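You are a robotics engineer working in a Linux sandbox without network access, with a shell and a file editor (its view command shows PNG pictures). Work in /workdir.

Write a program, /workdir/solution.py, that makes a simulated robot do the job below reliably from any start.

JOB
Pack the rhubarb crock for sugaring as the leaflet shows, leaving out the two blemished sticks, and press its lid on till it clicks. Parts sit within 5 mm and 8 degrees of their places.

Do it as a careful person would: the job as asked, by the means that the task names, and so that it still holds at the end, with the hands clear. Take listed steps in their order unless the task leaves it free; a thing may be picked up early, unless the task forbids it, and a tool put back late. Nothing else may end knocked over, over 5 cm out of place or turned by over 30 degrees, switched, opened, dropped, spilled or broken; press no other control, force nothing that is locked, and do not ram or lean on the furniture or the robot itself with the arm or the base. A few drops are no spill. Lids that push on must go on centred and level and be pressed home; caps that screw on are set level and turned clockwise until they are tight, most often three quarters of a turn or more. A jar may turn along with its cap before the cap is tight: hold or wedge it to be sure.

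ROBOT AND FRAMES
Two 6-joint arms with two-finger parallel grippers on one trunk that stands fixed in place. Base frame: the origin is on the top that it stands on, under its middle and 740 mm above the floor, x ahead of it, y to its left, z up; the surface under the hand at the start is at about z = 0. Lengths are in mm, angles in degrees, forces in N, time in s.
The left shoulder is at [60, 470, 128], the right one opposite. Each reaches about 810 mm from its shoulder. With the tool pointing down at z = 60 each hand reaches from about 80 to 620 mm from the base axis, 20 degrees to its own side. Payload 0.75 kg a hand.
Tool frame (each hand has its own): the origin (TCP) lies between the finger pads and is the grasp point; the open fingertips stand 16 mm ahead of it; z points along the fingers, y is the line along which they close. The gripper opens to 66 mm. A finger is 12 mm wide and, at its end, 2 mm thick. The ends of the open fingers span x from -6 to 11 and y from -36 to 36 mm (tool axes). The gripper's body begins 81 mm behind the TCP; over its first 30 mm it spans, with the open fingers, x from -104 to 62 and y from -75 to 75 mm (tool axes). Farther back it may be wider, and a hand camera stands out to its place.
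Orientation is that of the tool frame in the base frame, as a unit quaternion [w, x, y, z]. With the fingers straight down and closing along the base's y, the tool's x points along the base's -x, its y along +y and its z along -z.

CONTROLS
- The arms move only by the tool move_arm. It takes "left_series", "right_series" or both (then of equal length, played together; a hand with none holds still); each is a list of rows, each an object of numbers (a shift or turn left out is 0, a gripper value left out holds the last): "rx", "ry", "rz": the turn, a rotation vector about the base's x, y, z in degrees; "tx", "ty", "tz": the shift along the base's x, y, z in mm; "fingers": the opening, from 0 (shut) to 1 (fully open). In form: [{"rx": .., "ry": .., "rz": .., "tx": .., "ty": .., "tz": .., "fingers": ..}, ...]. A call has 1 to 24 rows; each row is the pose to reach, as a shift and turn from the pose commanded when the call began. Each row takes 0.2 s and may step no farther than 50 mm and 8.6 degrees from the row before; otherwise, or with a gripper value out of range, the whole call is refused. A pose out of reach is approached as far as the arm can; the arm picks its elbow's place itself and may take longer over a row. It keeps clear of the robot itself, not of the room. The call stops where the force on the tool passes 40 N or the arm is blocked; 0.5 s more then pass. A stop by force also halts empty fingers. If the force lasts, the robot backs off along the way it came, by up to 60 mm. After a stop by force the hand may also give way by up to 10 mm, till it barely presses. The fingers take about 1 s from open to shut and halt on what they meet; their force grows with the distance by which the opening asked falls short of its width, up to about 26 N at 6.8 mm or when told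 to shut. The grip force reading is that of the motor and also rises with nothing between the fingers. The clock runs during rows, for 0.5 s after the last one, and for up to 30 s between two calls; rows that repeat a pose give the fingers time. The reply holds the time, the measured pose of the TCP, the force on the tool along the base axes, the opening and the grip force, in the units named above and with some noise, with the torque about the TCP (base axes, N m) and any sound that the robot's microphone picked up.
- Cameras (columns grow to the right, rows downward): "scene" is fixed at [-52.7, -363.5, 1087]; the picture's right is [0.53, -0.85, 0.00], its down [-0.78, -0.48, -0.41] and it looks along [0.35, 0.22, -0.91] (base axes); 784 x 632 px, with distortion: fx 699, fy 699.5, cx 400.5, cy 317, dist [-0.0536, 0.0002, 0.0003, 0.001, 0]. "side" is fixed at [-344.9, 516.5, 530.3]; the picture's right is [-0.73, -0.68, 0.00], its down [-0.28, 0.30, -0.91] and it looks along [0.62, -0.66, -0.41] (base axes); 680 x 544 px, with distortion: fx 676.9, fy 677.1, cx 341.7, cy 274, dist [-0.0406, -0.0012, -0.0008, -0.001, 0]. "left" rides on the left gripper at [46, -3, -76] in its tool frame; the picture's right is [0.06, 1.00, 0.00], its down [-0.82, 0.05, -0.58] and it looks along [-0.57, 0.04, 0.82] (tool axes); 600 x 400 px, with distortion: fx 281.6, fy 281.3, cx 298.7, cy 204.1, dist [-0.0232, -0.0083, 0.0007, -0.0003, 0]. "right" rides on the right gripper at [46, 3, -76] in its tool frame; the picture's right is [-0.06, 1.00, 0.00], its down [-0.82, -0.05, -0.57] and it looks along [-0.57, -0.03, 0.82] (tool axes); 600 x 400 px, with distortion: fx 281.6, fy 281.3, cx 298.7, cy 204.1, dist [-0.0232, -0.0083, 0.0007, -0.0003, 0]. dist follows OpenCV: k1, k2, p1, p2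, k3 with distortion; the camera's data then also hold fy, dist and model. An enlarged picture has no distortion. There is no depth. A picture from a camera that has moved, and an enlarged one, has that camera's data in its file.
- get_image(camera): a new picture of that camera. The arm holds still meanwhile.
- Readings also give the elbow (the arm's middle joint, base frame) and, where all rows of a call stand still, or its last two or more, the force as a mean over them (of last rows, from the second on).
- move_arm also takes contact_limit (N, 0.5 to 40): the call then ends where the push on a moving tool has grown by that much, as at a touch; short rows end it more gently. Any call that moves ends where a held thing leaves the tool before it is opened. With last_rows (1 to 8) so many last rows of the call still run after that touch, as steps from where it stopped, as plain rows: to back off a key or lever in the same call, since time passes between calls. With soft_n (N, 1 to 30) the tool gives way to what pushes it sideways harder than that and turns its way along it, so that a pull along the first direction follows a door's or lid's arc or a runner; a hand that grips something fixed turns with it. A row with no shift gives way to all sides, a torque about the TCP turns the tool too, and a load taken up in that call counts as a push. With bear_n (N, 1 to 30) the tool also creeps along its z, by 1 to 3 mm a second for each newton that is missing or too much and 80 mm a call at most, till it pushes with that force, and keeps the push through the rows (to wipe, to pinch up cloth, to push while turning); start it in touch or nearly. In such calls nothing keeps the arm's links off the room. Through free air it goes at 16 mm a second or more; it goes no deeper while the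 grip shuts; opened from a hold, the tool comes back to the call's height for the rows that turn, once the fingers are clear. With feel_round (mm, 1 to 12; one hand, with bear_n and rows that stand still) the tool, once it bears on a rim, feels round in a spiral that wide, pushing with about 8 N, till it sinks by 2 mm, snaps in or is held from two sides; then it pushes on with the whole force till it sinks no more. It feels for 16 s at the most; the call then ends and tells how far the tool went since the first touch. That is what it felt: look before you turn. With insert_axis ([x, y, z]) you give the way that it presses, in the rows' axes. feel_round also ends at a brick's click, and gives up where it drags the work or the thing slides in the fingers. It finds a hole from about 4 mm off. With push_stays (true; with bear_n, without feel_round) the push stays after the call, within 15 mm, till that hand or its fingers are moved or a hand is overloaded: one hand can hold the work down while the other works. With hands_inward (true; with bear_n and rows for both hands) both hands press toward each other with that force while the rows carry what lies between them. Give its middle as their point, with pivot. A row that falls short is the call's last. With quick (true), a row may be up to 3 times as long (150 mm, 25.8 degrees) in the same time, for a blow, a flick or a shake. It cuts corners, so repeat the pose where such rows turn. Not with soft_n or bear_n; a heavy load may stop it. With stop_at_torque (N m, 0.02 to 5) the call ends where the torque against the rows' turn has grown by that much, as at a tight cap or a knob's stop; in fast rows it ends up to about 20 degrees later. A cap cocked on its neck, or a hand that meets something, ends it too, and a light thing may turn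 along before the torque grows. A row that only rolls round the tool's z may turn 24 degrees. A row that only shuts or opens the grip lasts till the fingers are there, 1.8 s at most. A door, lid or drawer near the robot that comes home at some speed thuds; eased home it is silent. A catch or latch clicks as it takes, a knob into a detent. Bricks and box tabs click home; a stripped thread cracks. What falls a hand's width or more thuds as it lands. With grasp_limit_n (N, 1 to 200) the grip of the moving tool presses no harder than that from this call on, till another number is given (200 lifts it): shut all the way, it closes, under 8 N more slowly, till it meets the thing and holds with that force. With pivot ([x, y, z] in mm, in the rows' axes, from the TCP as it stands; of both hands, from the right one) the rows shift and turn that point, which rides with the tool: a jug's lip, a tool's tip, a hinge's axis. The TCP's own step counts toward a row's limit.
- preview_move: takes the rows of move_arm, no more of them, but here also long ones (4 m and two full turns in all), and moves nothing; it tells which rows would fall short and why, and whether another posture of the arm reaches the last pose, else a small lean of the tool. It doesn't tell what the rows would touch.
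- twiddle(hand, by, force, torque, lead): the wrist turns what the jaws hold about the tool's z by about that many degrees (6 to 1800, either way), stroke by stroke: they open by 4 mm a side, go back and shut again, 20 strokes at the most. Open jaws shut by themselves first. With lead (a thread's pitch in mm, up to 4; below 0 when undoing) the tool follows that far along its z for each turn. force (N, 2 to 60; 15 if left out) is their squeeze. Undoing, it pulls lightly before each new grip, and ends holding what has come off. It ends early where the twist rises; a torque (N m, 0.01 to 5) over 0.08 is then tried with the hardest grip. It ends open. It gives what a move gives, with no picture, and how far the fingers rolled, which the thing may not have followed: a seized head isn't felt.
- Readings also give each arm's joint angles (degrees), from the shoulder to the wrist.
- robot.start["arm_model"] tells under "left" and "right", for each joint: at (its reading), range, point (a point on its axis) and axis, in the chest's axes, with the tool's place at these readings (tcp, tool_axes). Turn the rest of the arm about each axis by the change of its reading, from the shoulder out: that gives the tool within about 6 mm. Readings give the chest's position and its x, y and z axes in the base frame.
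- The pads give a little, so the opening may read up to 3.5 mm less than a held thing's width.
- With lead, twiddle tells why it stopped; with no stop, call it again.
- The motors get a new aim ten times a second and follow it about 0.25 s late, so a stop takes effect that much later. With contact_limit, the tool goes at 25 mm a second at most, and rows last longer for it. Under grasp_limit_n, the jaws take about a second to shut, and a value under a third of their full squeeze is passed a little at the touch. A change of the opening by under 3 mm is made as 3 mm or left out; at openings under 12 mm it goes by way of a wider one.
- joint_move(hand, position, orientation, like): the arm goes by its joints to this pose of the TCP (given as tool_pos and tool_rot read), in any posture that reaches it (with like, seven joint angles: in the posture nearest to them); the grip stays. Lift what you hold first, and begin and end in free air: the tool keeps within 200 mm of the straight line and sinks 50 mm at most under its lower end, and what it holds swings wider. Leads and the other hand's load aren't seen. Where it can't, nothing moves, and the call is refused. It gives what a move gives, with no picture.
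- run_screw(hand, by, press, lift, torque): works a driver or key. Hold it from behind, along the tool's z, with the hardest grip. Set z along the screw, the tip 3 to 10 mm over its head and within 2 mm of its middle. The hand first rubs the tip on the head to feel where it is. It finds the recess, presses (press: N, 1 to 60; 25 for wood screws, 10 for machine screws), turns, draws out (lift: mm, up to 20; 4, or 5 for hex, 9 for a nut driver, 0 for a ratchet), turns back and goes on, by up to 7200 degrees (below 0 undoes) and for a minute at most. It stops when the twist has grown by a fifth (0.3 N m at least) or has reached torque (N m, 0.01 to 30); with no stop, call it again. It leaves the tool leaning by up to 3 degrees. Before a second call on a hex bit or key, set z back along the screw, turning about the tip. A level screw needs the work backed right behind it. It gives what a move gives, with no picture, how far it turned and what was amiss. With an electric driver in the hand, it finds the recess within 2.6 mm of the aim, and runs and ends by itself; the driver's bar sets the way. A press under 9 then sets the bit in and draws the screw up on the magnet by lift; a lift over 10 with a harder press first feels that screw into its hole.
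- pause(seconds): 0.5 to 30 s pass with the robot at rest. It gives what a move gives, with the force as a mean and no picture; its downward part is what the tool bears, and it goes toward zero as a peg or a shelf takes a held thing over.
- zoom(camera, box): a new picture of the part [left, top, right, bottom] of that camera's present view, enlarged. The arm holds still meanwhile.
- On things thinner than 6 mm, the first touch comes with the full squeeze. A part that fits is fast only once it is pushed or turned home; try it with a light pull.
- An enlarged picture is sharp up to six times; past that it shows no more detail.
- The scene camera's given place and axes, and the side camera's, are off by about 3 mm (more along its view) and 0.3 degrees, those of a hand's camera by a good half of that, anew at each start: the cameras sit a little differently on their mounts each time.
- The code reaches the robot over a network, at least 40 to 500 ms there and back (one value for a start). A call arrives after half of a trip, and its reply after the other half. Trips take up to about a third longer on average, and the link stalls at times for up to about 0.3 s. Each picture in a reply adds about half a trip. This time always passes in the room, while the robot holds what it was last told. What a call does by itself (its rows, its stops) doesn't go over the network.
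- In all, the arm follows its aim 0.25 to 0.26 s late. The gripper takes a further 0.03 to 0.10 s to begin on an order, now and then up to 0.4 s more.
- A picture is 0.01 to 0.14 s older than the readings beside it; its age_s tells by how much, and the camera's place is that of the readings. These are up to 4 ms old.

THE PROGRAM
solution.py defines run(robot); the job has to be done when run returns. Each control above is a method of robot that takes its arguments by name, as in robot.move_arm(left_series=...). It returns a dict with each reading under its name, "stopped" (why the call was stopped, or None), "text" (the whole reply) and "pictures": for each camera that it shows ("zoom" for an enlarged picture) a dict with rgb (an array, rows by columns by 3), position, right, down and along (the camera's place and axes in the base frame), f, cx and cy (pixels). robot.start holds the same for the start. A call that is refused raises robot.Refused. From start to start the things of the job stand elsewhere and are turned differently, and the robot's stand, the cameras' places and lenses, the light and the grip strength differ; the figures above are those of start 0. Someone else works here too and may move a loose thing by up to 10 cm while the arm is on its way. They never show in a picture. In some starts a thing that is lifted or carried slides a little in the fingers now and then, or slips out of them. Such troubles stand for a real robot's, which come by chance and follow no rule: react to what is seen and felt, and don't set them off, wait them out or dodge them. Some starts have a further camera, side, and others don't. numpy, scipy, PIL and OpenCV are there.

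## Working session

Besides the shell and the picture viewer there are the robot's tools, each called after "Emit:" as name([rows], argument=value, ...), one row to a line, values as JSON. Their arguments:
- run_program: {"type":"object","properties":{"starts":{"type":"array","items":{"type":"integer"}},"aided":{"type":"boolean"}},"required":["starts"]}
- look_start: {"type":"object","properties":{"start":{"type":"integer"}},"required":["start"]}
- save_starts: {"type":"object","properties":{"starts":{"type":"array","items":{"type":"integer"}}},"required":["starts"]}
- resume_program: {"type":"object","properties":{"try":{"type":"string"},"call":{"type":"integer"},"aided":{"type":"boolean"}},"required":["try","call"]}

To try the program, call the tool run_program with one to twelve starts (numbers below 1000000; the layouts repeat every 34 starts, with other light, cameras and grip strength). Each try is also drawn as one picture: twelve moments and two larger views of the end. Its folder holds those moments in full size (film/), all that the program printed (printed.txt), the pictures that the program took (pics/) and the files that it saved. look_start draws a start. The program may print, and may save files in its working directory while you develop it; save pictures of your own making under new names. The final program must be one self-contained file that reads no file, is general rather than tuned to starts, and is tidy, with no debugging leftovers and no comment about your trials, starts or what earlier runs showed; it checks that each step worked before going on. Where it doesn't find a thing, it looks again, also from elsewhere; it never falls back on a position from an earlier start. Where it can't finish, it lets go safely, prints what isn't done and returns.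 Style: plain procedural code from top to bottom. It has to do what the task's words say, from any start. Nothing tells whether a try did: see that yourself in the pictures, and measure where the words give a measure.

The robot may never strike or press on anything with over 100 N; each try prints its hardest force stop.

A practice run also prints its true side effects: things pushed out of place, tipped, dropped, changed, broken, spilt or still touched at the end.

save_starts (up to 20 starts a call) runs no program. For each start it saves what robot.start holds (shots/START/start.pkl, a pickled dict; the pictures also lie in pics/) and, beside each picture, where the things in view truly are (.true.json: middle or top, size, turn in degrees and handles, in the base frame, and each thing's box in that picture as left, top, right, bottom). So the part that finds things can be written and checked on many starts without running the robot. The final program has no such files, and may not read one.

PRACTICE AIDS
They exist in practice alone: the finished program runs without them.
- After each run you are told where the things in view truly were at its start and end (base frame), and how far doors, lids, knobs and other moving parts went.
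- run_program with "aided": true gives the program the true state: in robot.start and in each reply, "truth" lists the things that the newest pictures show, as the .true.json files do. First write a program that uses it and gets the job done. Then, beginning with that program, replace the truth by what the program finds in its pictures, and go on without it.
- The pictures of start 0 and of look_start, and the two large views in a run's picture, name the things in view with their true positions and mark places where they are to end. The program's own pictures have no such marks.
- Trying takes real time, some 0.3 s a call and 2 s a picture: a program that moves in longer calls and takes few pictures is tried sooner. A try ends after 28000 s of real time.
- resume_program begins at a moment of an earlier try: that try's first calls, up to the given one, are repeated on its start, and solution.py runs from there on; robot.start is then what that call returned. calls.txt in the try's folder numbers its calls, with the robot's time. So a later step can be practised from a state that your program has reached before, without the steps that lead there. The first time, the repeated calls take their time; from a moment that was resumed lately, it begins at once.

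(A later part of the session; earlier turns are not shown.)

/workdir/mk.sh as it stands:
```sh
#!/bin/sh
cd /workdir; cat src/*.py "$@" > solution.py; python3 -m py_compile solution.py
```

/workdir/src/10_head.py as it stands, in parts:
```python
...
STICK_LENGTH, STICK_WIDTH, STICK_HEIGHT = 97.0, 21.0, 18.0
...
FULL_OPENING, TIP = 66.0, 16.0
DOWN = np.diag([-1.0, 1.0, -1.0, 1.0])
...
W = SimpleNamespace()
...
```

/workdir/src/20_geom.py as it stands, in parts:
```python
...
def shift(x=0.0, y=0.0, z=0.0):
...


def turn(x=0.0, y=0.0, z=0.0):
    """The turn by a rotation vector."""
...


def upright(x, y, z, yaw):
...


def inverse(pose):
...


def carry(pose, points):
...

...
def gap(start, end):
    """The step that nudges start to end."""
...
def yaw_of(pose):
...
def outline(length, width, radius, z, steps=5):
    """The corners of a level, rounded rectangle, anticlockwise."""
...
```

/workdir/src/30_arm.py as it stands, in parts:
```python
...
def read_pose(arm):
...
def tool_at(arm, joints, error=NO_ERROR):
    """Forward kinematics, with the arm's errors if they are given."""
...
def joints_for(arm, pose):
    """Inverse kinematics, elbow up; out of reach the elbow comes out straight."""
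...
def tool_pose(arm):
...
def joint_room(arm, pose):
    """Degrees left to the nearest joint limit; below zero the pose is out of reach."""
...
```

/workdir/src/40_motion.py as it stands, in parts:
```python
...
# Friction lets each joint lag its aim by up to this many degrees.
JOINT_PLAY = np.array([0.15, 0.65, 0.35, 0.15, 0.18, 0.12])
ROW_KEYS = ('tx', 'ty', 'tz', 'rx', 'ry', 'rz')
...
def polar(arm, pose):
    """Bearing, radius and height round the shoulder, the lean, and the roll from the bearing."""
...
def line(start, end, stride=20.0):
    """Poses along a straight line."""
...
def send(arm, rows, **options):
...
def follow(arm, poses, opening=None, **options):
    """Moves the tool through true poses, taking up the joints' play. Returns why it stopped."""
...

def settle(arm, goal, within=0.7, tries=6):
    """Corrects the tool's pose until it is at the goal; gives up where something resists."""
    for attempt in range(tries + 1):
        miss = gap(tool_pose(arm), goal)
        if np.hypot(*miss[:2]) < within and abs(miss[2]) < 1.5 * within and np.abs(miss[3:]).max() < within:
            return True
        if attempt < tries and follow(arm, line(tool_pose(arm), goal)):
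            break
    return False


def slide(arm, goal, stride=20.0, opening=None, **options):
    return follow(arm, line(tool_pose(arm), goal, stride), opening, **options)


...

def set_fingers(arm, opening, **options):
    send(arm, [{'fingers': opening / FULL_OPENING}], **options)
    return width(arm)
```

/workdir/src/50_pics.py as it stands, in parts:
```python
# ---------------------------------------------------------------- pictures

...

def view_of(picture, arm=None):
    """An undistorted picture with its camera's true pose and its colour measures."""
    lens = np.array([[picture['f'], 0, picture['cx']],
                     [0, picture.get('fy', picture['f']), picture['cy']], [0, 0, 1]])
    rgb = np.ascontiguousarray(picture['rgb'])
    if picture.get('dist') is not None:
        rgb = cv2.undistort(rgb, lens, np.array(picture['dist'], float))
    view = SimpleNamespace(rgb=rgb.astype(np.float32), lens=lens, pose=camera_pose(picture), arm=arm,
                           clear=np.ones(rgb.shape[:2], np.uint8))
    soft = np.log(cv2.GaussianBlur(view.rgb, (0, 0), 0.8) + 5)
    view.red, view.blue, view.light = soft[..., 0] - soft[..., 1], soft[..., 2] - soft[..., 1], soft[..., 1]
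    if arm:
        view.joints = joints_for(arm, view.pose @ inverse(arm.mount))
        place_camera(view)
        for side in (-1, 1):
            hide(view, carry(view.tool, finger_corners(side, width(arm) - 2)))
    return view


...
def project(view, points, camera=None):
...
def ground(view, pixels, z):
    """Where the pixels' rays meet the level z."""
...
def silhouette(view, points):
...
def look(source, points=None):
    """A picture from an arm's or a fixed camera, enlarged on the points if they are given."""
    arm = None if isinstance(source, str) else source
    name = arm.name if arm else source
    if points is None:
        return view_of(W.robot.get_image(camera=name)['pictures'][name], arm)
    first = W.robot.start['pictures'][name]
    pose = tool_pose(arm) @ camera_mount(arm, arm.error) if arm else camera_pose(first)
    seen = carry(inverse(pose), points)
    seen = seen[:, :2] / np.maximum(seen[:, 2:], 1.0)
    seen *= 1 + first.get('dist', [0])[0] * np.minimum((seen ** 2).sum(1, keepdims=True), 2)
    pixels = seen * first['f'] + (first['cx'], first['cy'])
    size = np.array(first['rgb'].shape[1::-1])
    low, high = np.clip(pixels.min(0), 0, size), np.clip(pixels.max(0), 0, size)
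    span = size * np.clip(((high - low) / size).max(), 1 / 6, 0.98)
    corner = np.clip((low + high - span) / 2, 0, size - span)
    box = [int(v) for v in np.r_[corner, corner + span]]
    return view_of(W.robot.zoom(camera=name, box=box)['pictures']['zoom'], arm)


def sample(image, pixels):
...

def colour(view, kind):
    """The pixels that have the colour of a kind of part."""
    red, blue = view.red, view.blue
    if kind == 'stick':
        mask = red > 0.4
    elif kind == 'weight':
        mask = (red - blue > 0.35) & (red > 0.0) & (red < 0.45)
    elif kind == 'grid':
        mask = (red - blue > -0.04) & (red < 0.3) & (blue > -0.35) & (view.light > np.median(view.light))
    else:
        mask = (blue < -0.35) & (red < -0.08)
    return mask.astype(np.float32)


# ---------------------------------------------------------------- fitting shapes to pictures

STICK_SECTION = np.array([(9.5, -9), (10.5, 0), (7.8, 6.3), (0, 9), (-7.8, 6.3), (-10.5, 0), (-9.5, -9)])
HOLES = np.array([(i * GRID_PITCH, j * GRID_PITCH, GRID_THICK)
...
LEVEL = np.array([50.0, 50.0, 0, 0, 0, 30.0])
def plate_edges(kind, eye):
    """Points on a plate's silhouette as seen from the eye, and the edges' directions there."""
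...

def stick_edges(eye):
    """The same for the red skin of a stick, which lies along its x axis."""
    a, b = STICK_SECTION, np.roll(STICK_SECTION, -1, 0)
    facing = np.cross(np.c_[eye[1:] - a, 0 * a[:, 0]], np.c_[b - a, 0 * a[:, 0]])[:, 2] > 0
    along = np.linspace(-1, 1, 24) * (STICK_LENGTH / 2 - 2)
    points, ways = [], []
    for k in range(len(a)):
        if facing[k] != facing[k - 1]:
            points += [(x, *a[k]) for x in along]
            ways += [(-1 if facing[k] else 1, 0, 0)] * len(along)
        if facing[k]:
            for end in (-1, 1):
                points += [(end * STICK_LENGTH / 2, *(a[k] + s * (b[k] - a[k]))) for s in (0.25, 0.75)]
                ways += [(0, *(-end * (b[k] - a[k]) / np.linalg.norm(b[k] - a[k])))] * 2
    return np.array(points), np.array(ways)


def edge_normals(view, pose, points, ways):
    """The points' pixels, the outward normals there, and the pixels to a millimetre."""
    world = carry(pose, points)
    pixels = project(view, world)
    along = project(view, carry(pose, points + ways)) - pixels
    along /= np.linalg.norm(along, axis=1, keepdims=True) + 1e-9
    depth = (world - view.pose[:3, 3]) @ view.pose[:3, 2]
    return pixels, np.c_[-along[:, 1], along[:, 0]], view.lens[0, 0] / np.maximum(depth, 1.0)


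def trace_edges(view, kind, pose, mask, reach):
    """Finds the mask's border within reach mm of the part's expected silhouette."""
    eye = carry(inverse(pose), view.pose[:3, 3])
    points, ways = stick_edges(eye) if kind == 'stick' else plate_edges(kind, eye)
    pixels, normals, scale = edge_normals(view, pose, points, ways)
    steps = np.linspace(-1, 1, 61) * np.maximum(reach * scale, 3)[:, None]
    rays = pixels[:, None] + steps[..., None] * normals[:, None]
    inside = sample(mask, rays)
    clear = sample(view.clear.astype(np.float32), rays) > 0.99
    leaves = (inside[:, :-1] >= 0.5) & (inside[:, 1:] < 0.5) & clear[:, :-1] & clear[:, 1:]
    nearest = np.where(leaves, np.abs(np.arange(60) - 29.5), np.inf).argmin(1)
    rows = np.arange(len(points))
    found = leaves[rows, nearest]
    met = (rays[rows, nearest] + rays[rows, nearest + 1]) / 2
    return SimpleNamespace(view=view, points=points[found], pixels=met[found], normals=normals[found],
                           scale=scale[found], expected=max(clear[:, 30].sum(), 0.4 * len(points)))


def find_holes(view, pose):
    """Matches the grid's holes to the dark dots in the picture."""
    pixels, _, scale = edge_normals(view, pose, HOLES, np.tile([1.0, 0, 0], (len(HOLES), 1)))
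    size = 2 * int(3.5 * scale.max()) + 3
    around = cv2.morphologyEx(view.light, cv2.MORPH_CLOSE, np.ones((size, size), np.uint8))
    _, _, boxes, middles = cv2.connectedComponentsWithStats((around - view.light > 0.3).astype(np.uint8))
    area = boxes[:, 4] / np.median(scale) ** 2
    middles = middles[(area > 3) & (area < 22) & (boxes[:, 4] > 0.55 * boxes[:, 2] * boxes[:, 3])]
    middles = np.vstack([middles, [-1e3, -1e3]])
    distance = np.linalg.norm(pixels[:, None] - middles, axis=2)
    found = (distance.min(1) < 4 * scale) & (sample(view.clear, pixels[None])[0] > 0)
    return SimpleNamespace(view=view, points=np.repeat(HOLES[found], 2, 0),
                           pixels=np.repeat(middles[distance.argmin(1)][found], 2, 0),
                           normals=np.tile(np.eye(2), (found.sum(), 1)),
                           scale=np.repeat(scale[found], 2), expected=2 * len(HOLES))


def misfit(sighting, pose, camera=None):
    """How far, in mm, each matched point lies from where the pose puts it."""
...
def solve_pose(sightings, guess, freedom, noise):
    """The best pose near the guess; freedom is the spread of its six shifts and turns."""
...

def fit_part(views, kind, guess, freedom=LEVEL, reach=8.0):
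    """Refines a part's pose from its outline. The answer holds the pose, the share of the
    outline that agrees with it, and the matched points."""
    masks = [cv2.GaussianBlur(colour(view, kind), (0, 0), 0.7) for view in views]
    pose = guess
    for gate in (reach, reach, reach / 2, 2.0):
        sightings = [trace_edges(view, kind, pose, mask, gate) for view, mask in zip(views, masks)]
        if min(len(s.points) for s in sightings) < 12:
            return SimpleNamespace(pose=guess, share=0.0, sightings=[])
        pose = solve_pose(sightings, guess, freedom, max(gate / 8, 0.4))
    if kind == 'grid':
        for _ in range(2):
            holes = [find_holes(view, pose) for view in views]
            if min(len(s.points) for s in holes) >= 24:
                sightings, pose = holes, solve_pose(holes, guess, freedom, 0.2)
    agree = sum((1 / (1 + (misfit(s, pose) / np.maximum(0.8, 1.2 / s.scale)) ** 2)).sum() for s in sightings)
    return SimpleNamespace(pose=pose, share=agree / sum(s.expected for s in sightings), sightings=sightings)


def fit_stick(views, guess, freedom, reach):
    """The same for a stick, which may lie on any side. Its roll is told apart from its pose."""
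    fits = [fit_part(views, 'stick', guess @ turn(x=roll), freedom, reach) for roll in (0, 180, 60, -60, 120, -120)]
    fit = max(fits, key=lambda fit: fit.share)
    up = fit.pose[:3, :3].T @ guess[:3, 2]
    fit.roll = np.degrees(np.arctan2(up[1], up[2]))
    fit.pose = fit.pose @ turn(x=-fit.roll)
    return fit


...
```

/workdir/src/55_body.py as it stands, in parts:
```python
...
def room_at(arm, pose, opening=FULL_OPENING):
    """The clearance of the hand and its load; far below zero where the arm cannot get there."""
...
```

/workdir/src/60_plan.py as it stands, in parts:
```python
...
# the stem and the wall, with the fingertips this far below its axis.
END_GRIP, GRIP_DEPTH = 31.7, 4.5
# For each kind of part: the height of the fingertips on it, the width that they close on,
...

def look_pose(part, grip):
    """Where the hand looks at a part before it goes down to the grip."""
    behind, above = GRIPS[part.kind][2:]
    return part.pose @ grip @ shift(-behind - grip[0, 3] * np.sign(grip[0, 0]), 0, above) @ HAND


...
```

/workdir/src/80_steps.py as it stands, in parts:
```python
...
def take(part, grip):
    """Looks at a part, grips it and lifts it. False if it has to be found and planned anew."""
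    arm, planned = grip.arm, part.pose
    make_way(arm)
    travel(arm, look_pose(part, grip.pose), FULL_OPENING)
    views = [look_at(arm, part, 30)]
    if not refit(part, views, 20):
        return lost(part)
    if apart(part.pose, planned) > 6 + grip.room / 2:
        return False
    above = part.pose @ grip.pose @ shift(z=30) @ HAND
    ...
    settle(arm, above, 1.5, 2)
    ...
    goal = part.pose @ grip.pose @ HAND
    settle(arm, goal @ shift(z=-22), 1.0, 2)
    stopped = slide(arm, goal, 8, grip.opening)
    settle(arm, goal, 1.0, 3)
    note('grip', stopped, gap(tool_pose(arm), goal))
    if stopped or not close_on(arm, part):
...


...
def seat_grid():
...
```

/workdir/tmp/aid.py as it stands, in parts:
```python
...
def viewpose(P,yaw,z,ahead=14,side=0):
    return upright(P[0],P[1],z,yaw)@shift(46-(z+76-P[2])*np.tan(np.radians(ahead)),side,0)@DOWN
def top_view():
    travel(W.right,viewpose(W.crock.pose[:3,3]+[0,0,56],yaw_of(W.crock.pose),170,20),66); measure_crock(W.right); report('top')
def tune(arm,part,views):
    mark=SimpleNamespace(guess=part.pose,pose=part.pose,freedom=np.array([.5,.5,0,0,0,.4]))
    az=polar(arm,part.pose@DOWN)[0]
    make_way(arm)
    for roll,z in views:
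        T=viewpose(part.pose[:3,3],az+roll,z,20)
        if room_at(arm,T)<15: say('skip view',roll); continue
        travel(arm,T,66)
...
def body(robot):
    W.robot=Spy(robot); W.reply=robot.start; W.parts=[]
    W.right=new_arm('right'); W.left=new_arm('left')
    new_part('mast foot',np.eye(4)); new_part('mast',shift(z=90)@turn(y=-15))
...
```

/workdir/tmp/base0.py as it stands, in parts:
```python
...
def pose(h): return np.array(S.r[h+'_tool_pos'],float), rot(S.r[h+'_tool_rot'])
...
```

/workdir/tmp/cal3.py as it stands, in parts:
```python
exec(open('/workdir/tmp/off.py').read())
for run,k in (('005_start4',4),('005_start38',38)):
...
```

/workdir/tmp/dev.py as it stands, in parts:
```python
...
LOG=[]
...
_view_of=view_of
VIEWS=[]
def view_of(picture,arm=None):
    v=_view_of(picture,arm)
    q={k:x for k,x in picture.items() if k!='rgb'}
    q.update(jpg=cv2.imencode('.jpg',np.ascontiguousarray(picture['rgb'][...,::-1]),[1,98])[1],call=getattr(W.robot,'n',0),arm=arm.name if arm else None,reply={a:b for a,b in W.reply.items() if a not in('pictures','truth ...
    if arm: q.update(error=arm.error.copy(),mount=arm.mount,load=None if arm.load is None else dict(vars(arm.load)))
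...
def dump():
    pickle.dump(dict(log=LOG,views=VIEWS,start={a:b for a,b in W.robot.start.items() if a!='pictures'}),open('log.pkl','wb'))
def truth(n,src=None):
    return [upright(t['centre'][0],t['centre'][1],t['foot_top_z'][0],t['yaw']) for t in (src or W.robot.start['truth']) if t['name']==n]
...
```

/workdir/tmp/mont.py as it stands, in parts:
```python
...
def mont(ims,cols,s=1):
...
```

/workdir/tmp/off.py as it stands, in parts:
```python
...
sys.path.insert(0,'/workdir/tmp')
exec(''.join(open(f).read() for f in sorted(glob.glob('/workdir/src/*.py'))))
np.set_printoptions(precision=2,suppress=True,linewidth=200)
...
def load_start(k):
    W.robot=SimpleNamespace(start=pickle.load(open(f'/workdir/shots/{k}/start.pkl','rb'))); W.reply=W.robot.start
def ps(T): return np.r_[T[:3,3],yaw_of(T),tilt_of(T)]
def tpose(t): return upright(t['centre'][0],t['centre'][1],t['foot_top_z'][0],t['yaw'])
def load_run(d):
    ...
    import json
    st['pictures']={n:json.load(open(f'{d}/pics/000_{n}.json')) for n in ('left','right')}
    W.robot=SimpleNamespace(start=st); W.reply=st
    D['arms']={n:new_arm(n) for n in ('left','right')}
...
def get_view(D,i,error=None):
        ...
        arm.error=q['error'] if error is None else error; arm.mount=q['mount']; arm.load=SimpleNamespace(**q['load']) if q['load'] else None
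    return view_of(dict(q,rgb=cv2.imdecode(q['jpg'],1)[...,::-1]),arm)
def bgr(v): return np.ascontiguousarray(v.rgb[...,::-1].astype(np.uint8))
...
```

```bash
cd /workdir/tmp && cat > t3.py <<'EOF'
from off import *
D=load_run('/workdir/runs/009_start2'); arm=D['arms']['left']
A=[];B=[];C=[]
for n,nm,k,r in D['log']:
    if nm=='move_arm' and 44<=n<=83:
        W.reply=r; T=read_pose(arm); A.append(np.r_[T[:3,3],gap(DOWN@turn(z=-75),T)[3:]]); B.append(r['left_joint angles']); C.append(joints_for(arm,T))
print(np.std(A,0),np.std(B,0),np.std(C,0)); print(B[:6]); print(np.mean(C,0)); print(r['text'])
arm=D['arms']['right']
for n,nm,k,r in D['log']:
    if nm=='move_arm' and 55<=n<=68:
        W.reply=r; print(n,r['right_joint angles'],joints_for(arm,read_pose(arm)))
print([ (q['call'],q['position'],q.get('age_s')) for q in D['views'] if q['arm']][:3])
EOF
python3 t3.py
```

```text
[0.24 0.23 0.18 0.06 0.07 0.06] [0.05 0.11 0.   0.07 0.   0.05 0.  ] [0.02 0.1  0.07 0.02 0.05 0.05]
[[-18.8, -16.8, 0.0, 94.9, -3.2, 104.0, -2.7], [-18.8, -16.9, 0.0, 94.9, -3.2, 104.0, -2.7], [-18.8, -16.9, 0.0, 94.9, -3.2, 104.0, -2.7], [-18.8, -16.9, 0.0, 94.9, -3.2, 104.0, -2.7], [-18.8, -16.9, 0.0, 95.0, -3.2, 104.0, -2.7], [-18.8, -16.9, 0.0, 95.0, -3.2, 104.0, -2.7]]
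[ 18.76 -17.05  95.     3.12 103.93   2.7 ]
time_s: 247.5
left_tool_pos: [297.3, 563.5, 297.5]
left_tool_rot: [-0.016, -0.146, 0.989, 0.023]
left_force: [1.8, 0.6, 1.8]
left_ft_torque: [-0.07, 0.21, 0.03]
left_width: 66.1
left_grasp_force: 0.1
left_joint angles: [-19.2, -17.5, 0.0, 95.0, -3.0, 103.8, -3.1]
left_elbow: [27.9, 459.1, 431.9]
right_tool_pos: [246.8, -55.2, 168.9]
right_tool_rot: [-0.009, -0.012, 1.0, 0.017]
right_force: [-0.3, 0.5, 1.0]
right_ft_torque: [0.04, 0.09, 0.01]
right_width: 0.0
right_grasp_force: 22.3
right_joint angles: [65.0, 18.5, 0.0, 76.4, 1.8, 83.9, 63.4]
right_elbow: [124.0, -333.1, 393.9]
right joints allow a turn about the tool's z of: [110.0, -230.0]
chest position: [-0.1, -0.0, 127.9]
chest axes: [[1.0, 0.0, 0.0], [0.0, 1.0, 0.0], [0.0, 0.0, 1.0]]
heard: thud
stopped in row 8 (right hand): the held thing left the tool; the commanded pose is now the measured one
55 [55.7, 7.3, 0.0, 96.8, 0.9, 74.7, -0.4] [55.73  7.32 96.74  0.93 74.69 -0.3 ]
56 [56.1, 8.4, 0.0, 99.3, 0.8, 70.9, -0.4] [56.11  8.34 99.36  0.83 70.85 -0.35]
57 [56.5, 8.5, 0.0, 99.4, 0.5, 70.8, 0.1] [56.51  8.48 99.37  0.5  70.86  0.14]
58 [56.5, 8.4, 0.0, 99.5, 0.6, 70.8, -0.1] [56.5   8.41 99.48  0.61 70.76 -0.15]
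59 [56.2, 8.3, 0.0, 99.5, 0.8, 71.0, -0.2] [56.14  8.35 99.44  0.83 71.01 -0.23]
60 [56.2, 8.0, 0.0, 99.7, 0.8, 70.7, -0.1] [56.17  7.96 99.68  0.82 70.65 -0.04]
61 [56.3, 10.8, 0.0, 105.7, 0.7, 61.3, 0.2] [ 56.33  10.85 105.61   0.68  61.28   0.22]
62 [56.2, 12.2, 0.0, 105.7, 0.7, 61.0, -0.5] [ 56.21  12.23 105.66   0.67  61.02  -0.42]
63 [56.2, 12.2, 0.0, 105.2, 0.7, 61.1, -0.5] [ 56.16  12.29 105.13   0.72  61.08  -0.48]
64 [56.4, 12.2, 0.0, 105.3, 0.6, 60.9, 0.2] [ 56.38  12.22 105.34   0.53  60.89   0.33]
65 [56.4, 12.2, 0.0, 105.3, 0.6, 61.3, 0.2] [ 56.35  12.2  105.25   0.54  61.25   0.31]
66 [56.2, 12.1, 0.0, 105.3, 0.9, 61.2, -0.6] [ 56.19  12.1  105.26   0.89  61.19  -0.54]
67 [56.3, 12.2, 0.0, 105.8, 0.6, 60.0, -0.3] [ 56.24  12.15 105.8    0.64  59.93  -0.28]
68 [56.3, 12.2, 0.0, 105.8, 0.8, 60.0, -0.3] [ 56.26  12.18 105.85   0.82  59.91  -0.35]
[(12, array([240. , 200.3, 333.5]), 0.048), (14, array([202. ,  74.2, 303.5]), 0.041), (16, array([385.2, 205.3, 356.2]), 0.025)]
```

```bash
cd /workdir/tmp && cat > t2.py <<'EOF'
from off import *
D=load_run('/workdir/runs/007_start2')
v=get_view(D,len(D['views'])-1)
T=upright(266,-13,17,-2)
f=fit_part([v],'stick',T,np.array([30,30,0,0,0,20.]),6); T=f.pose; print(ps(T),ps(v.pose),carry(inverse(T),v.pose[:3,3]))
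eye=carry(inverse(T),v.pose[:3,3]); e=np.sign(eye[0])
ims=[]
K=24
yy,zz=np.meshgrid(np.arange(-14,14,1/K),np.arange(13,-13,-1/K))
for x in (48.5*e,-48.5*e):
    P=project(v,carry(T,np.stack([0*yy+x,yy,zz],-1)))
    im=np.clip(sample(v.rgb,P)[...,::-1]*1.6,0,255).astype(np.uint8).copy()
    px=lambda y,z:(int((y+14)*K),int((13-z)*K))
    for y in range(-14,15,2): cv2.line(im,px(y,-13),px(y,-12),(255,255,255))
    for z in range(-12,13,2): cv2.line(im,px(-14,z),px(-13,z),(255,255,255))
    cv2.polylines(im,[np.array([px(*p) for p in STICK_SECTION])],True,(0,255,255),1); ims.append(im)
cv2.imwrite('a.png',mont(ims,2))
for x in(-40,0,40):
    P=project(v,carry(T,np.array([[(x,y,0) for y in np.arange(-13,13.1,.5)]]))); print(x,sample(v.red,P)[0][np.r_[0:14,-14:0]])
EOF
python3 t2.py
```

```text
[267.3  -14.77  17.    -2.14   0.  ] [ 68.9    0.2  120.25  84.63  35.38] [-198.82    7.56  103.25]
-40 [-0.23 -0.25 -0.25 -0.23 -0.23 -0.19  0.09  0.38  0.44  0.59  1.02  0.92  0.81  0.7   0.41  0.5   0.56  0.61  0.71  0.58  0.17  0.22  0.21  0.07 -0.06 -0.19 -0.23 -0.2 ]
0 [-0.24 -0.27 -0.25 -0.25 -0.25 -0.16  0.16  0.47  0.6   0.82  0.91  0.99  1.07  1.1   1.11  1.1   1.02  0.97  0.68  0.38  0.27  0.31  0.24  0.08 -0.08 -0.18 -0.22 -0.23]
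40 [-0.27 -0.26 -0.29 -0.31 -0.26 -0.13  0.18  0.4   0.52  0.73  0.82  0.84  0.9   0.92  0.88  0.89  0.79  0.57  0.33  0.17  0.14  0.19  0.11 -0.07 -0.22 -0.27 -0.28 -0.29]
```

View /workdir/tmp/a.png

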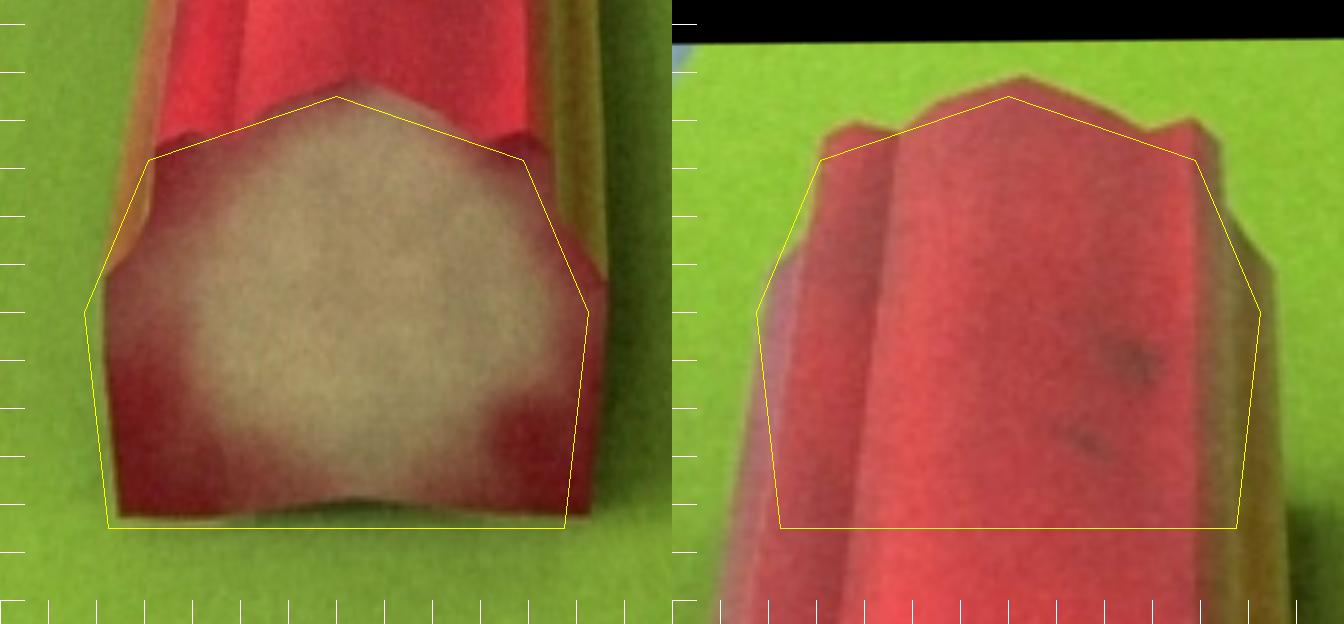

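```bash
cd /workdir/tmp && cat > t3.py <<'EOF'
from off import *
R={}
for k in range(40):
    load_start(k)
    for n,p in W.robot.start['pictures'].items():
        v=view_of(p)
        yy,xx=np.mgrid[0:v.red.shape[0]:3,0:v.red.shape[1]:3]; px=np.c_[xx.ravel(),yy.ravel()]
        G=ground(v,px,0); r=v.red[yy,xx].ravel(); b=v.blue[yy,xx].ravel(); l=v.light[yy,xx].ravel()
        ok=(G[:,0]>0)&(G[:,0]<600)&(G[:,1]>-700)&(G[:,1]<450)&(l>4.2)&(b>-.15)&(r<.08)&(b-r>.03)
        bd=(G[:,0]>0)&(G[:,0]<600)&(G[:,1]>-200)&(G[:,1]<450)&(b<-.6)&(r<0)
        R.setdefault(n,[]).append([np.median(r[ok]),np.median(b[ok]),np.exp(np.median(l[ok])),ok.mean(),np.median(r[bd]) if bd.sum()>50 else np.nan,np.median(b[bd]) if bd.sum()>50 else np.nan])
for n in R: print(n); print(np.nanpercentile(R[n],[0,10,50,90,100],axis=0))
EOF
python3 t3.py 2>&1 | grep -v Warn
```

```text
scene
[[ -0.21  -0.02 109.47   0.01  -0.35  -1.21]
 [ -0.14   0.01 119.31   0.19  -0.27  -1.18]
 [ -0.1    0.05 133.31   0.22  -0.24  -1.11]
 [ -0.07   0.12 157.7    0.29  -0.2   -1.03]
 [ -0.04   0.14 189.5    0.31  -0.15  -0.96]]
right
[[ -0.18  -0.   109.94   0.09  -0.32  -1.25]
 [ -0.15   0.02 119.08   0.23  -0.29  -1.24]
 [ -0.12   0.05 138.24   0.29  -0.26  -1.18]
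 [ -0.08   0.11 164.01   0.33  -0.22  -1.09]
 [ -0.04   0.14 194.79   0.37  -0.16  -1.04]]
left
[[ -0.18  -0.02  87.49   0.05  -0.31  -1.21]
 [ -0.16   0.01 112.7    0.13  -0.28  -1.16]
 [ -0.11   0.04 131.9    0.19  -0.24  -1.1 ]
 [ -0.06   0.11 152.55   0.24  -0.19  -1.01]
 [ -0.02   0.14 181.21   0.28  -0.13  -0.95]]
side
[[ -0.17  -0.02 110.01   0.04  -0.28  -1.24]
 [ -0.13   0.01 123.53   0.1   -0.26  -1.17]
 [ -0.11   0.05 138.72   0.16  -0.23  -1.12]
 [ -0.08   0.1  171.07   0.22  -0.2   -1.04]
 [ -0.06   0.13 211.66   0.26  -0.19  -0.89]]
```

```bash
cd /workdir && python3 - <<'EOF'
def sub(f,a,b,n=1):
    s=open(f).read(); assert a in s,(f,a); open(f,'w').write(s.replace(a,b) if n==0 else s.replace(a,b,n))
def between(f,a,b,new):
    s=open(f).read(); i=s.index(a); j=s.index(b,i) if b else len(s); open(f,'w').write(s[:i]+new+s[j:])
P='src/50_pics.py'
between(P,'STICK_SECTION =','HOLES =','''HALF_SECTION = np.array([(9.8, -9), (10.5, -3), (10.5, 0.6), (8.4, 3.3), (8.2, 6.1), (7, 7), (5.2, 6.7), (2.8, 8.1)])
STICK_SECTION = np.vstack([HALF_SECTION, (0, 9), HALF_SECTION[::-1] * (-1, 1), (-5, -9), (0, -8.3), (5, -9)])
''')
between(P,'def stick_edges','def edge_normals','''def stick_edges(eye):
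    """The same for a stick, which lies along its x axis."""
    sight = STICK_SECTION - eye[1:]
    bearing = np.arctan2(sight @ (eye[2], -eye[1]), sight @ -eye[1:])
    first, last, count = bearing.argmin(), bearing.argmax(), len(STICK_SECTION)
    along = np.linspace(-1, 1, 20) * (STICK_LENGTH / 2 - 3)
    points = [(x, *STICK_SECTION[k]) for k in (first, last) for x in along]
    ways = [(way, 0, 0) for way in (1, -1) for _ in along]
    for end in (-1, 1):
        hidden = eye[0] * end < STICK_LENGTH / 2
        start, stop = (last, first) if hidden else (first, last)
        for k in range(start, start + (stop - start) % count):
            a, b = STICK_SECTION[k % count], STICK_SECTION[(k + 1) % count]
            if abs(bearing[k % count] - bearing[(k + 1) % count]) * np.linalg.norm(eye[1:]) > 0.7:
                points += [(end * STICK_LENGTH / 2, *(a + s * (b - a))) for s in (0.3, 0.7)]
                ways += [(0, *((a - b) / np.linalg.norm(a - b) * end * (1 if hidden else -1)))] * 2
    return np.array(points), np.array(ways)


''')
between(P,'def trace_edges','def find_holes','''def trace_edges(view, kind, pose, reach, mask=None):
    """Finds the mask's border, or without a mask the step in colour, within reach mm of the
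    part's expected silhouette."""
    eye = carry(inverse(pose), view.pose[:3, 3])
    points, ways = stick_edges(eye) if kind == 'stick' else plate_edges(kind, eye)
    pixels, normals, scale = edge_normals(view, pose, points, ways)
    span = np.maximum(reach * scale, 3)
    rays = pixels[:, None] + (np.linspace(-1, 1, 61) * span[:, None])[..., None] * normals[:, None]
    clear = sample(view.clear.astype(np.float32), rays) > 0.99
    if mask is None:
        colours = sample(view.rgb, rays)
        outer = colours[:, -10:].mean(1, keepdims=True)
        step = colours[:, :10].mean(1, keepdims=True) - outer
        size = (step ** 2).sum(2)
        at = np.clip(((colours - outer) * step).sum(2) / (size + 1e-6), 0, 1).sum(1) - 0.5
        found = clear.all(1) & (size[:, 0] > 12 ** 2)
    else:
        inside = sample(mask, rays)
        leaves = (inside[:, :-1] >= 0.5) & (inside[:, 1:] < 0.5) & clear[:, :-1] & clear[:, 1:]
        at = np.where(leaves, np.abs(np.arange(60) - 29.5), np.inf).argmin(1) + 0.5
        found = leaves.any(1)
    met = pixels + ((at / 30 - 1) * span)[:, None] * normals
    return SimpleNamespace(view=view, points=points[found], pixels=met[found], normals=normals[found],
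                           scale=scale[found], expected=max(clear[:, 30].sum(), 0.4 * len(points)))


''')
between(P,'def fit_part','def fit_stick','''def agreement(sightings, pose, tolerance):
    """The share of the expected outline that is seen where the pose puts it."""
    return (sum((1 / (1 + (misfit(s, pose) / np.maximum(tolerance, 1 / s.scale)) ** 2)).sum() for s in sightings)
            / sum(s.expected for s in sightings))


def fit_part(views, kind, guess, freedom=LEVEL, reach=8.0):
    """Refines a part's pose from its outline. The answer holds the pose, the share of the
    outline that agrees with it, and the matched points."""
    masks = [colour(view, kind) for view in views]
    fit = SimpleNamespace(pose=guess, share=0.0, sightings=[])
    for gate in (reach, reach, reach / 2, 2.5):
        fit.sightings = [trace_edges(view, kind, fit.pose, gate, mask) for view, mask in zip(views, masks)]
        if min(len(s.points) for s in fit.sightings) < 12:
            return fit
        fit.pose = solve_pose(fit.sightings, guess, freedom, max(gate / 8, 0.4))
    fit.share = agreement(fit.sightings, fit.pose, 1.0)
    for _ in range(2):
        fine = [find_holes(view, fit.pose) if kind == 'grid' else trace_edges(view, kind, fit.pose, 1.3) for view in views]
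        if min(len(s.points) for s in fine) >= 24:
            fit.sightings, fit.pose = fine, solve_pose(fine, guess, freedom, 0.25)
    return fit


''')
between(P,'def colour','# ------','''def colour(view, kind):
    """The pixels that have the colour of a kind of part."""
    red, blue = view.red, view.blue
    if kind == 'stick':
        mask = red > 0.12
    elif kind == 'weight':
        mask = (red - blue > 0.35) & (red > 0.0) & (red < 0.45)
    elif kind == 'grid':
        mask = (red - blue > -0.02) & (red < 0.3) & (blue > -0.35) & (view.light > 4.3)
    else:
        mask = (blue < -0.35) & (red < -0.08)
    return cv2.GaussianBlur(mask.astype(np.float32), (0, 0), 0.7)


''')
sub(P,'def view_of(picture, arm=None):','''def cast_of(picture):
    """A camera's colour cast, judged by the bench top: the bluest thing that it sees."""
    logs = np.log(cv2.blur(np.ascontiguousarray(picture['rgb']), (7, 7)).reshape(-1, 3) + 5.0)
    logs = logs[logs[:, 1] > 4.3]
    top = logs[logs[:, 2] - logs[:, 0] > np.percentile(logs[:, 2] - logs[:, 0], 85)]
    return np.median(top - top[:, 1:2], 0) - (-0.12, 0, 0.08)


def view_of(picture, name, arm=None):''')
sub(P,"(0, 0), 0.8) + 5)\n","(0, 0), 0.8) + 5) - W.casts[name].astype(np.float32)\n")
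sub(P,"['pictures'][name], arm)","['pictures'][name], name, arm)")
sub(P,"['pictures']['zoom'], arm)","['pictures']['zoom'], name, arm)")
sub('tmp/dev.py',"def view_of(picture,arm=None):\n    v=_view_of(picture,arm)","def view_of(picture,name,arm=None):\n    v=_view_of(picture,name,arm)")
sub('tmp/dev.py',"q.update(jpg=","q.update(name=name,crock=W.crock.pose.copy() if hasattr(W,'crock') else None,jpg=")
sub('tmp/aid.py',"W.parts=[]\n","W.parts=[]; W.casts={n:cast_of(p) for n,p in robot.start['pictures'].items()}\n")
sub('tmp/off.py',"W.reply=W.robot.start\n","W.reply=W.robot.start\n    W.casts={n:cast_of(p) for n,p in W.reply['pictures'].items()}\n")
sub('tmp/off.py',"""    st['pictures']={n:json.load(open(f'{d}/pics/000_{n}.json')) for n in ('left','right')}
""","""    import os
    st['pictures']={n:dict(json.load(open(f'{d}/pics/000_{n}.json')),rgb=cv2.imread(f'{d}/pics/000_{n}.png')[...,::-1]) for n in ('left','right','scene','side') if os.path.exists(f'{d}/pics/000_{n}.png')}
    W.casts={n:cast_of(p) for n,p in st['pictures'].items()}; D['idx']={q['call']:i for i,q in enumerate(D['views'])}
""")
sub('tmp/off.py',"[...,::-1]),arm)","[...,::-1]),q.get('name',q['arm'] or 'scene'),arm)")
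# motion
M='src/40_motion.py'
sub(M,"[0.15, 0.65, 0.35, 0.15, 0.18, 0.12]","[0.15, 0.8, 0.38, 0.15, 0.18, 0.12]")
between(M,'def settle','def slide','''def settle(arm, goal, within=0.7, tries=8):
    """Corrects the tool's pose until it is at the goal, each time with as few joints as will do."""
    weights = 1 / (within * np.array([1, 1, 2, 1.2, 1.2, 1.8]))
    for attempt in range(tries + 1):
        joints, here = joints_for(arm, read_pose(arm)), tool_pose(arm)
        miss = gap(here, goal) * weights
        if np.linalg.norm(miss) < 1:
            return True
        slopes = np.array([gap(here, tool_at(arm, joints + step, arm.error)) * weights for step in np.eye(6)]).T
        steps = [np.linalg.lstsq(slopes * used, miss, rcond=1e-3)[0] for used in product((0, 1), repeat=6)]
        step = min(steps, key=lambda step: ((slopes @ step - miss) ** 2).sum() + JOINT_PLAY @ (np.abs(step) > 1e-6))
        if attempt == tries or follow(arm, line(here, tool_at(arm, joints + step, arm.error))):
            return False


''')
between(M,'def set_fingers',None,'''def set_fingers(arm, opening, **options):
    """Works the fingers, with the joints' aim taken back so that the arm does not creep."""
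    here = read_pose(arm)
    back = gap(here, tool_at(arm, joints_for(arm, here) - arm.lag))
    arm.lag = np.zeros(6)
    send(arm, [dict(zip(ROW_KEYS, map(float, back)), fingers=opening / FULL_OPENING)], **options)


''')
EOF
cd tmp; cat > t2.py <<'EOF'
from off import *
import time
D=load_run('/workdir/runs/009_start2'); idx=D['idx']; print(W.casts)
T=upright(266,-13,17,-2); ims=[]
for cs in ((73,),(75,),(73,75),(94,98),(115,119)):
    vs=[get_view(D,idx[c]) for c in cs]
    t=time.time()
    for r in (0,180,60,-60,120,-120):
        f=fit_part(vs,'stick',T@turn(x=r),np.array([30,30,3,25,4,20.]),8); print(cs,r,gap(T,f.pose),round(f.share,2),round(agreement(f.sightings,f.pose,.3),2))
        if r==0: f0=f
    print(time.time()-t)
    v=vs[-1]; K=4; im=cv2.resize(bgr(v),None,fx=K,fy=K,interpolation=cv2.INTER_CUBIC); im=np.clip(im*1.5,0,255).astype(np.uint8)
    s=f0.sightings[-1]
    for p,n,m in zip(s.pixels,s.normals,project(v,carry(f0.pose,s.points))):
        cv2.line(im,tuple(np.round((p+.5)*K).astype(int)),tuple(np.round((p+.5+3*n)*K).astype(int)),(255,255,0)); cv2.circle(im,tuple(np.round((m+.5)*K).astype(int)),2,(0,255,255),-1)
    for e in(-48.5,48.5): ims.append(cv2.getRectSubPix(im,(400,300),tuple(map(float,project(v,carry(f0.pose,[e,0,0]))*K))))
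cv2.imwrite('a.png',mont(ims[0:6:2]+ims[1:6:2],3))
EOF
python3 t2.py
```

```text
{'left': array([-0.02,  0.  ,  0.03]), 'right': array([-0.02,  0.  ,  0.02]), 'scene': array([0.  , 0.  , 0.02]), 'side': array([-0.  ,  0.  ,  0.01])}
(73,) 0 [ 2.16 -2.22 -0.3   0.73  0.55 -0.19] 0.95 0.95
(73,) 180 [   2.52   -2.22   -2.79 -179.35    6.58   -0.1 ] 0.86 0.88
(73,) 60 [ 2.87 -4.11 -6.05 62.4  -7.09  2.9 ] 0.83 0.81
(73,) -60 [  3.15  -0.57  -6.2  -65.11  -2.35  -3.  ] 0.85 0.83
(73,) 120 [  3.47  -3.73  -7.81 119.46  -6.94   4.82] 0.79 0.84
(73,) -120 [   3.37   -1.07   -7.27 -120.66    1.64   -4.96] 0.76 0.83
0.23423480987548828
(75,) 0 [ 2.22 -2.13 -0.4   0.75 -0.04 -0.17] 0.96 0.93
(75,) 180 [  2.57  -2.15  -2.48 179.55  -6.44   0.85] 0.86 0.84
(75,) 60 [ 3.03 -4.2  -5.69 60.26 -6.69  2.7 ] 0.85 0.74
(75,) -60 [  3.23  -0.48  -5.67 -65.72  -1.77  -2.53] 0.85 0.71
(75,) 120 [  3.5   -3.73  -7.36 120.34  -6.65   4.59] 0.82 0.8
(75,) -120 [   3.48   -1.1    -6.58 -123.1     2.02   -4.5 ] 0.79 0.81
0.19171404838562012
(73, 75) 0 [ 2.15 -2.17 -0.32  0.69  0.22 -0.18] 0.94 0.92
(73, 75) 180 [  2.56  -2.23  -2.71 179.08  -6.49   0.52] 0.85 0.85
(73, 75) 60 [ 3.02 -4.16 -6.13 60.99 -7.2   2.98] 0.84 0.76
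(73, 75) -60 [  3.2   -0.53  -6.12 -64.97  -2.37  -2.9 ] 0.84 0.77
(73, 75) 120 [  3.5   -3.74  -7.74 120.23  -6.93   4.98] 0.81 0.81
(73, 75) -120 [   3.43   -1.06   -7.08 -122.46    1.74   -5.03] 0.77 0.78
0.31648850440979004
(94, 98) 0 [ 2.38 -0.86 -0.18  0.71  0.25  0.21] 0.94 0.88
(94, 98) 180 [   2.73   -0.81   -2.64 -178.63    5.85   -0.86] 0.84 0.82
(94, 98) 60 [ 3.1  -2.81 -5.45 62.02 -6.32  2.84] 0.84 0.76
(94, 98) -60 [  3.33   0.85  -5.89 -64.08  -2.57  -2.56] 0.82 0.74
(94, 98) 120 [  3.58  -2.35  -7.64 121.82  -6.79   5.61] 0.78 0.78
(94, 98) -120 [   3.57    0.3    -6.77 -122.34    1.57   -4.46] 0.77 0.8
0.31664061546325684
(115, 119) 0 [ 2.26 -3.18 -0.4   0.83  0.05  0.61] 0.94 0.92
(115, 119) 180 [  2.55  -3.22  -2.68 179.28  -5.24   0.86] 0.83 0.85
(115, 119) 60 [ 2.94 -5.24 -5.61 60.8  -6.34  3.51] 0.85 0.8
(115, 119) -60 [  3.01  -1.58  -5.85 -66.11  -2.69  -2.13] 0.83 0.76
(115, 119) 120 [  3.29  -4.8   -7.33 119.28  -6.05   5.52] 0.8 0.82
(115, 119) -120 [   3.28   -2.17   -6.91 -123.15    0.81   -4.67] 0.76 0.81
0.35231900215148926
```

View /workdir/tmp/a.png

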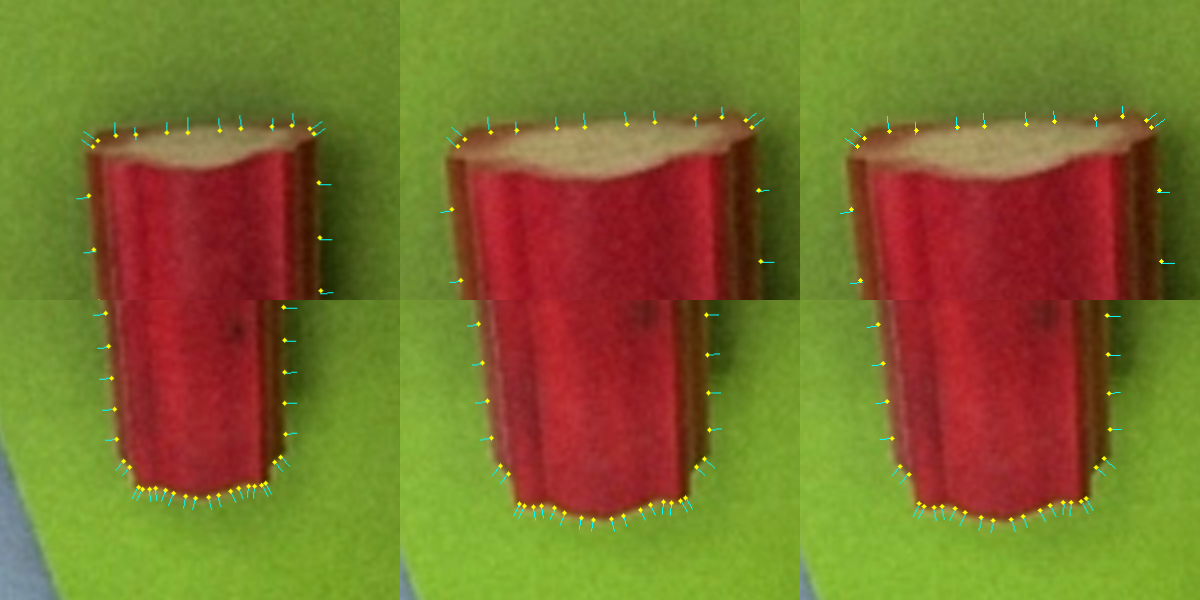

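```bash
cd /workdir && cat > tmp/ed.py <<'EOF'
def sub(f,a,b,n=1):
    s=open(f).read(); assert a in s,(f,a); open(f,'w').write(s.replace(a,b) if n==0 else s.replace(a,b,n))
def between(f,a,b,new):
    s=open(f).read(); i=s.index(a); j=s.index(b,i) if b else len(s); open(f,'w').write(s[:i]+new+s[j:])
H,G,A,M,P,B,L,F,S,R=['/workdir/src/'+n+'.py' for n in '10_head 20_geom 30_arm 40_motion 50_pics 55_body 60_plan 70_find 80_steps 90_run'.split()]
EOF
python3 - <<'EOF'
exec(open('/workdir/tmp/ed.py').read())
sub(P,"fit = max(fits, key=lambda fit: fit.share)","fit = max(fits, key=lambda fit: fit.share and fit.share + agreement(fit.sightings, fit.pose, 0.3))")
sub(L,"31.7, 4.5","31.7, 5.5")
sub(L,"def look_pose(",'''def viewpoint(arm, target, heading, height):
    """A pose that shows the target from that far above, leaning as reach demands; or None."""
    outward = polar(arm, shift(*target) @ DOWN)[0]
    for lean in (0, 8, -8, 16, -16, 24, 32, 40):
        pose = (upright(*target, outward) @ turn(y=-lean) @ turn(z=heading - outward)
                @ shift(46 - 0.33 * height, 0, height - 76) @ DOWN)
        if joint_room(arm, pose) > 6 and room_at(arm, pose) > 20:
            return pose
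    return None


def look_pose(''')
sub(S,"""    settle(arm, goal @ shift(z=-22), 1.0, 2)
    stopped = slide(arm, goal, 8, grip.opening)
    settle(arm, goal, 1.0, 3)
""","""    slide(arm, goal @ shift(z=-18), 8, grip.opening)
    settle(arm, goal @ shift(z=-18), 1.5, 2)
    stopped = slide(arm, goal, 6)
    settle(arm, goal, 1.0, 4)
""")
sub('tmp/aid.py',"""        T=viewpose(part.pose[:3,3],az+roll,z,20)
        if room_at(arm,T)<15: say""","""        T=viewpoint(arm,part.pose[:3,3],az+roll,z+76)
        if T is None: say""")
sub('tmp/aid.py',"viewpose(W.crock.pose[:3,3]+[0,0,56],yaw_of(W.crock.pose),170,20)","viewpoint(W.right,W.crock.pose[:3,3]+[0,0,56],yaw_of(W.crock.pose),190)")
sub('tmp/aid.py',"    top_view()\n    seat_grid(); top_view()","""    top_view()
    seat_grid(); top_view()
    g=[t for t in W.robot.truth if t['name']=='drain grid'][0]; W.grid.pose=upright(*g['centre'][:2],4,g['yaw'])
    a=yaw_of(W.crock.pose)-polar(W.right,W.crock.pose@DOWN)[0]
    tune(W.right,W.grid,((a,110),(a+90,110)))""")
sub('tmp/dev.py',"def truth(","""_settle=settle
def settle(arm,goal,within=.7,tries=8):
    n=W.robot.n; ok=_settle(arm,goal,within,tries); SET.append((within,tries,W.robot.n-n,ok)); return ok
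SET=[]
def truth(""")
sub('tmp/dev.py',"dict(log=LOG,","dict(log=LOG,settles=SET,")
EOF
./mk.sh tmp/dev.py tmp/aid.py
```

```text
(no output)
```

Emit:
run_program(starts=[2], aided=true)

```text
start 2: the program ran to its end; ended at 946 s after 575 calls; force stops 1, the hardest at 40 N; side effects: none; picture: runs/010_start2/film.png
truly, at the start (base frame, mm): glass crock middle [278.0, -151.0, 28.0], turned -77.0 degrees; drain grid middle [150.0, -316.0, 35.0], turned 78.0 degrees; sound rhubarb stick middle [165.0, 254.0, 14.0], turned 162.0 degrees; sound rhubarb stick middle [266.0, -13.0, 17.0], turned -2.0 degrees; sound rhubarb stick middle [147.0, 76.0, 13.0], turned 171.0 degrees; sound rhubarb stick middle [504.0, 251.0, 9.0], turned -88.0 degrees; sound rhubarb stick middle [360.0, 261.0, 16.0], turned -36.0 degrees; sound rhubarb stick middle [366.0, 165.0, 17.0], turned 11.0 degrees; sound rhubarb stick middle [373.0, 112.0, 17.0], turned 7.0 degrees; sound rhubarb stick middle [433.0, -101.0, 9.0], turned 16.0 degrees; crock weight middle [350.0, -317.0, 11.0], turned -92.0 degrees; crock lid middle [372.0, -524.0, 29.0], turned -35.0 degrees; blemished rhubarb stick middle [381.0, 58.0, 17.0], turned 7.0 degrees; rhubarb board middle [311.0, 103.0, 4.0], turned -82.0 degrees; blemished rhubarb stick middle [241.0, 148.0, 17.0], turned 6.0 degrees; rhubarb crock leaflet middle [614.0, -101.0, 133.0], turned -93.0 degrees
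truly, at the end (base frame, mm): glass crock middle [278.0, -150.0, 28.0], turned -78.0 degrees; drain grid middle [279.0, -151.0, 40.0], turned 102.0 degrees; sound rhubarb stick middle [295.0, -150.0, 38.0], turned 104.0 degrees; sound rhubarb stick middle [286.0, -192.0, 20.0], turned 12.0 degrees; sound rhubarb stick middle [281.0, -168.0, 20.0], turned -167.0 degrees; sound rhubarb stick middle [261.0, -155.0, 38.0], turned -78.0 degrees; sound rhubarb stick middle [238.0, -161.0, 38.0], turned -77.0 degrees; sound rhubarb stick middle [316.0, -141.0, 38.0], turned -77.0 degrees; sound rhubarb stick middle [273.0, -134.0, 20.0], turned -168.0 degrees; sound rhubarb stick middle [269.0, -113.0, 20.0], turned 13.0 degrees; crock weight middle [278.0, -150.0, 58.0], turned -77.0 degrees; crock lid middle [278.0, -150.0, 77.0], turned 13.0 degrees; glass jar lid middle [311.0, 430.0, 8.0], turned -90.0 degrees; glass jar lid middle [235.0, 430.0, 8.0], turned -90.0 degrees; glass jar lid middle [387.0, 430.0, 8.0], turned -90.0 degrees; glass jar lid middle [463.0, 430.0, 8.0], turned -90.0 degrees
```

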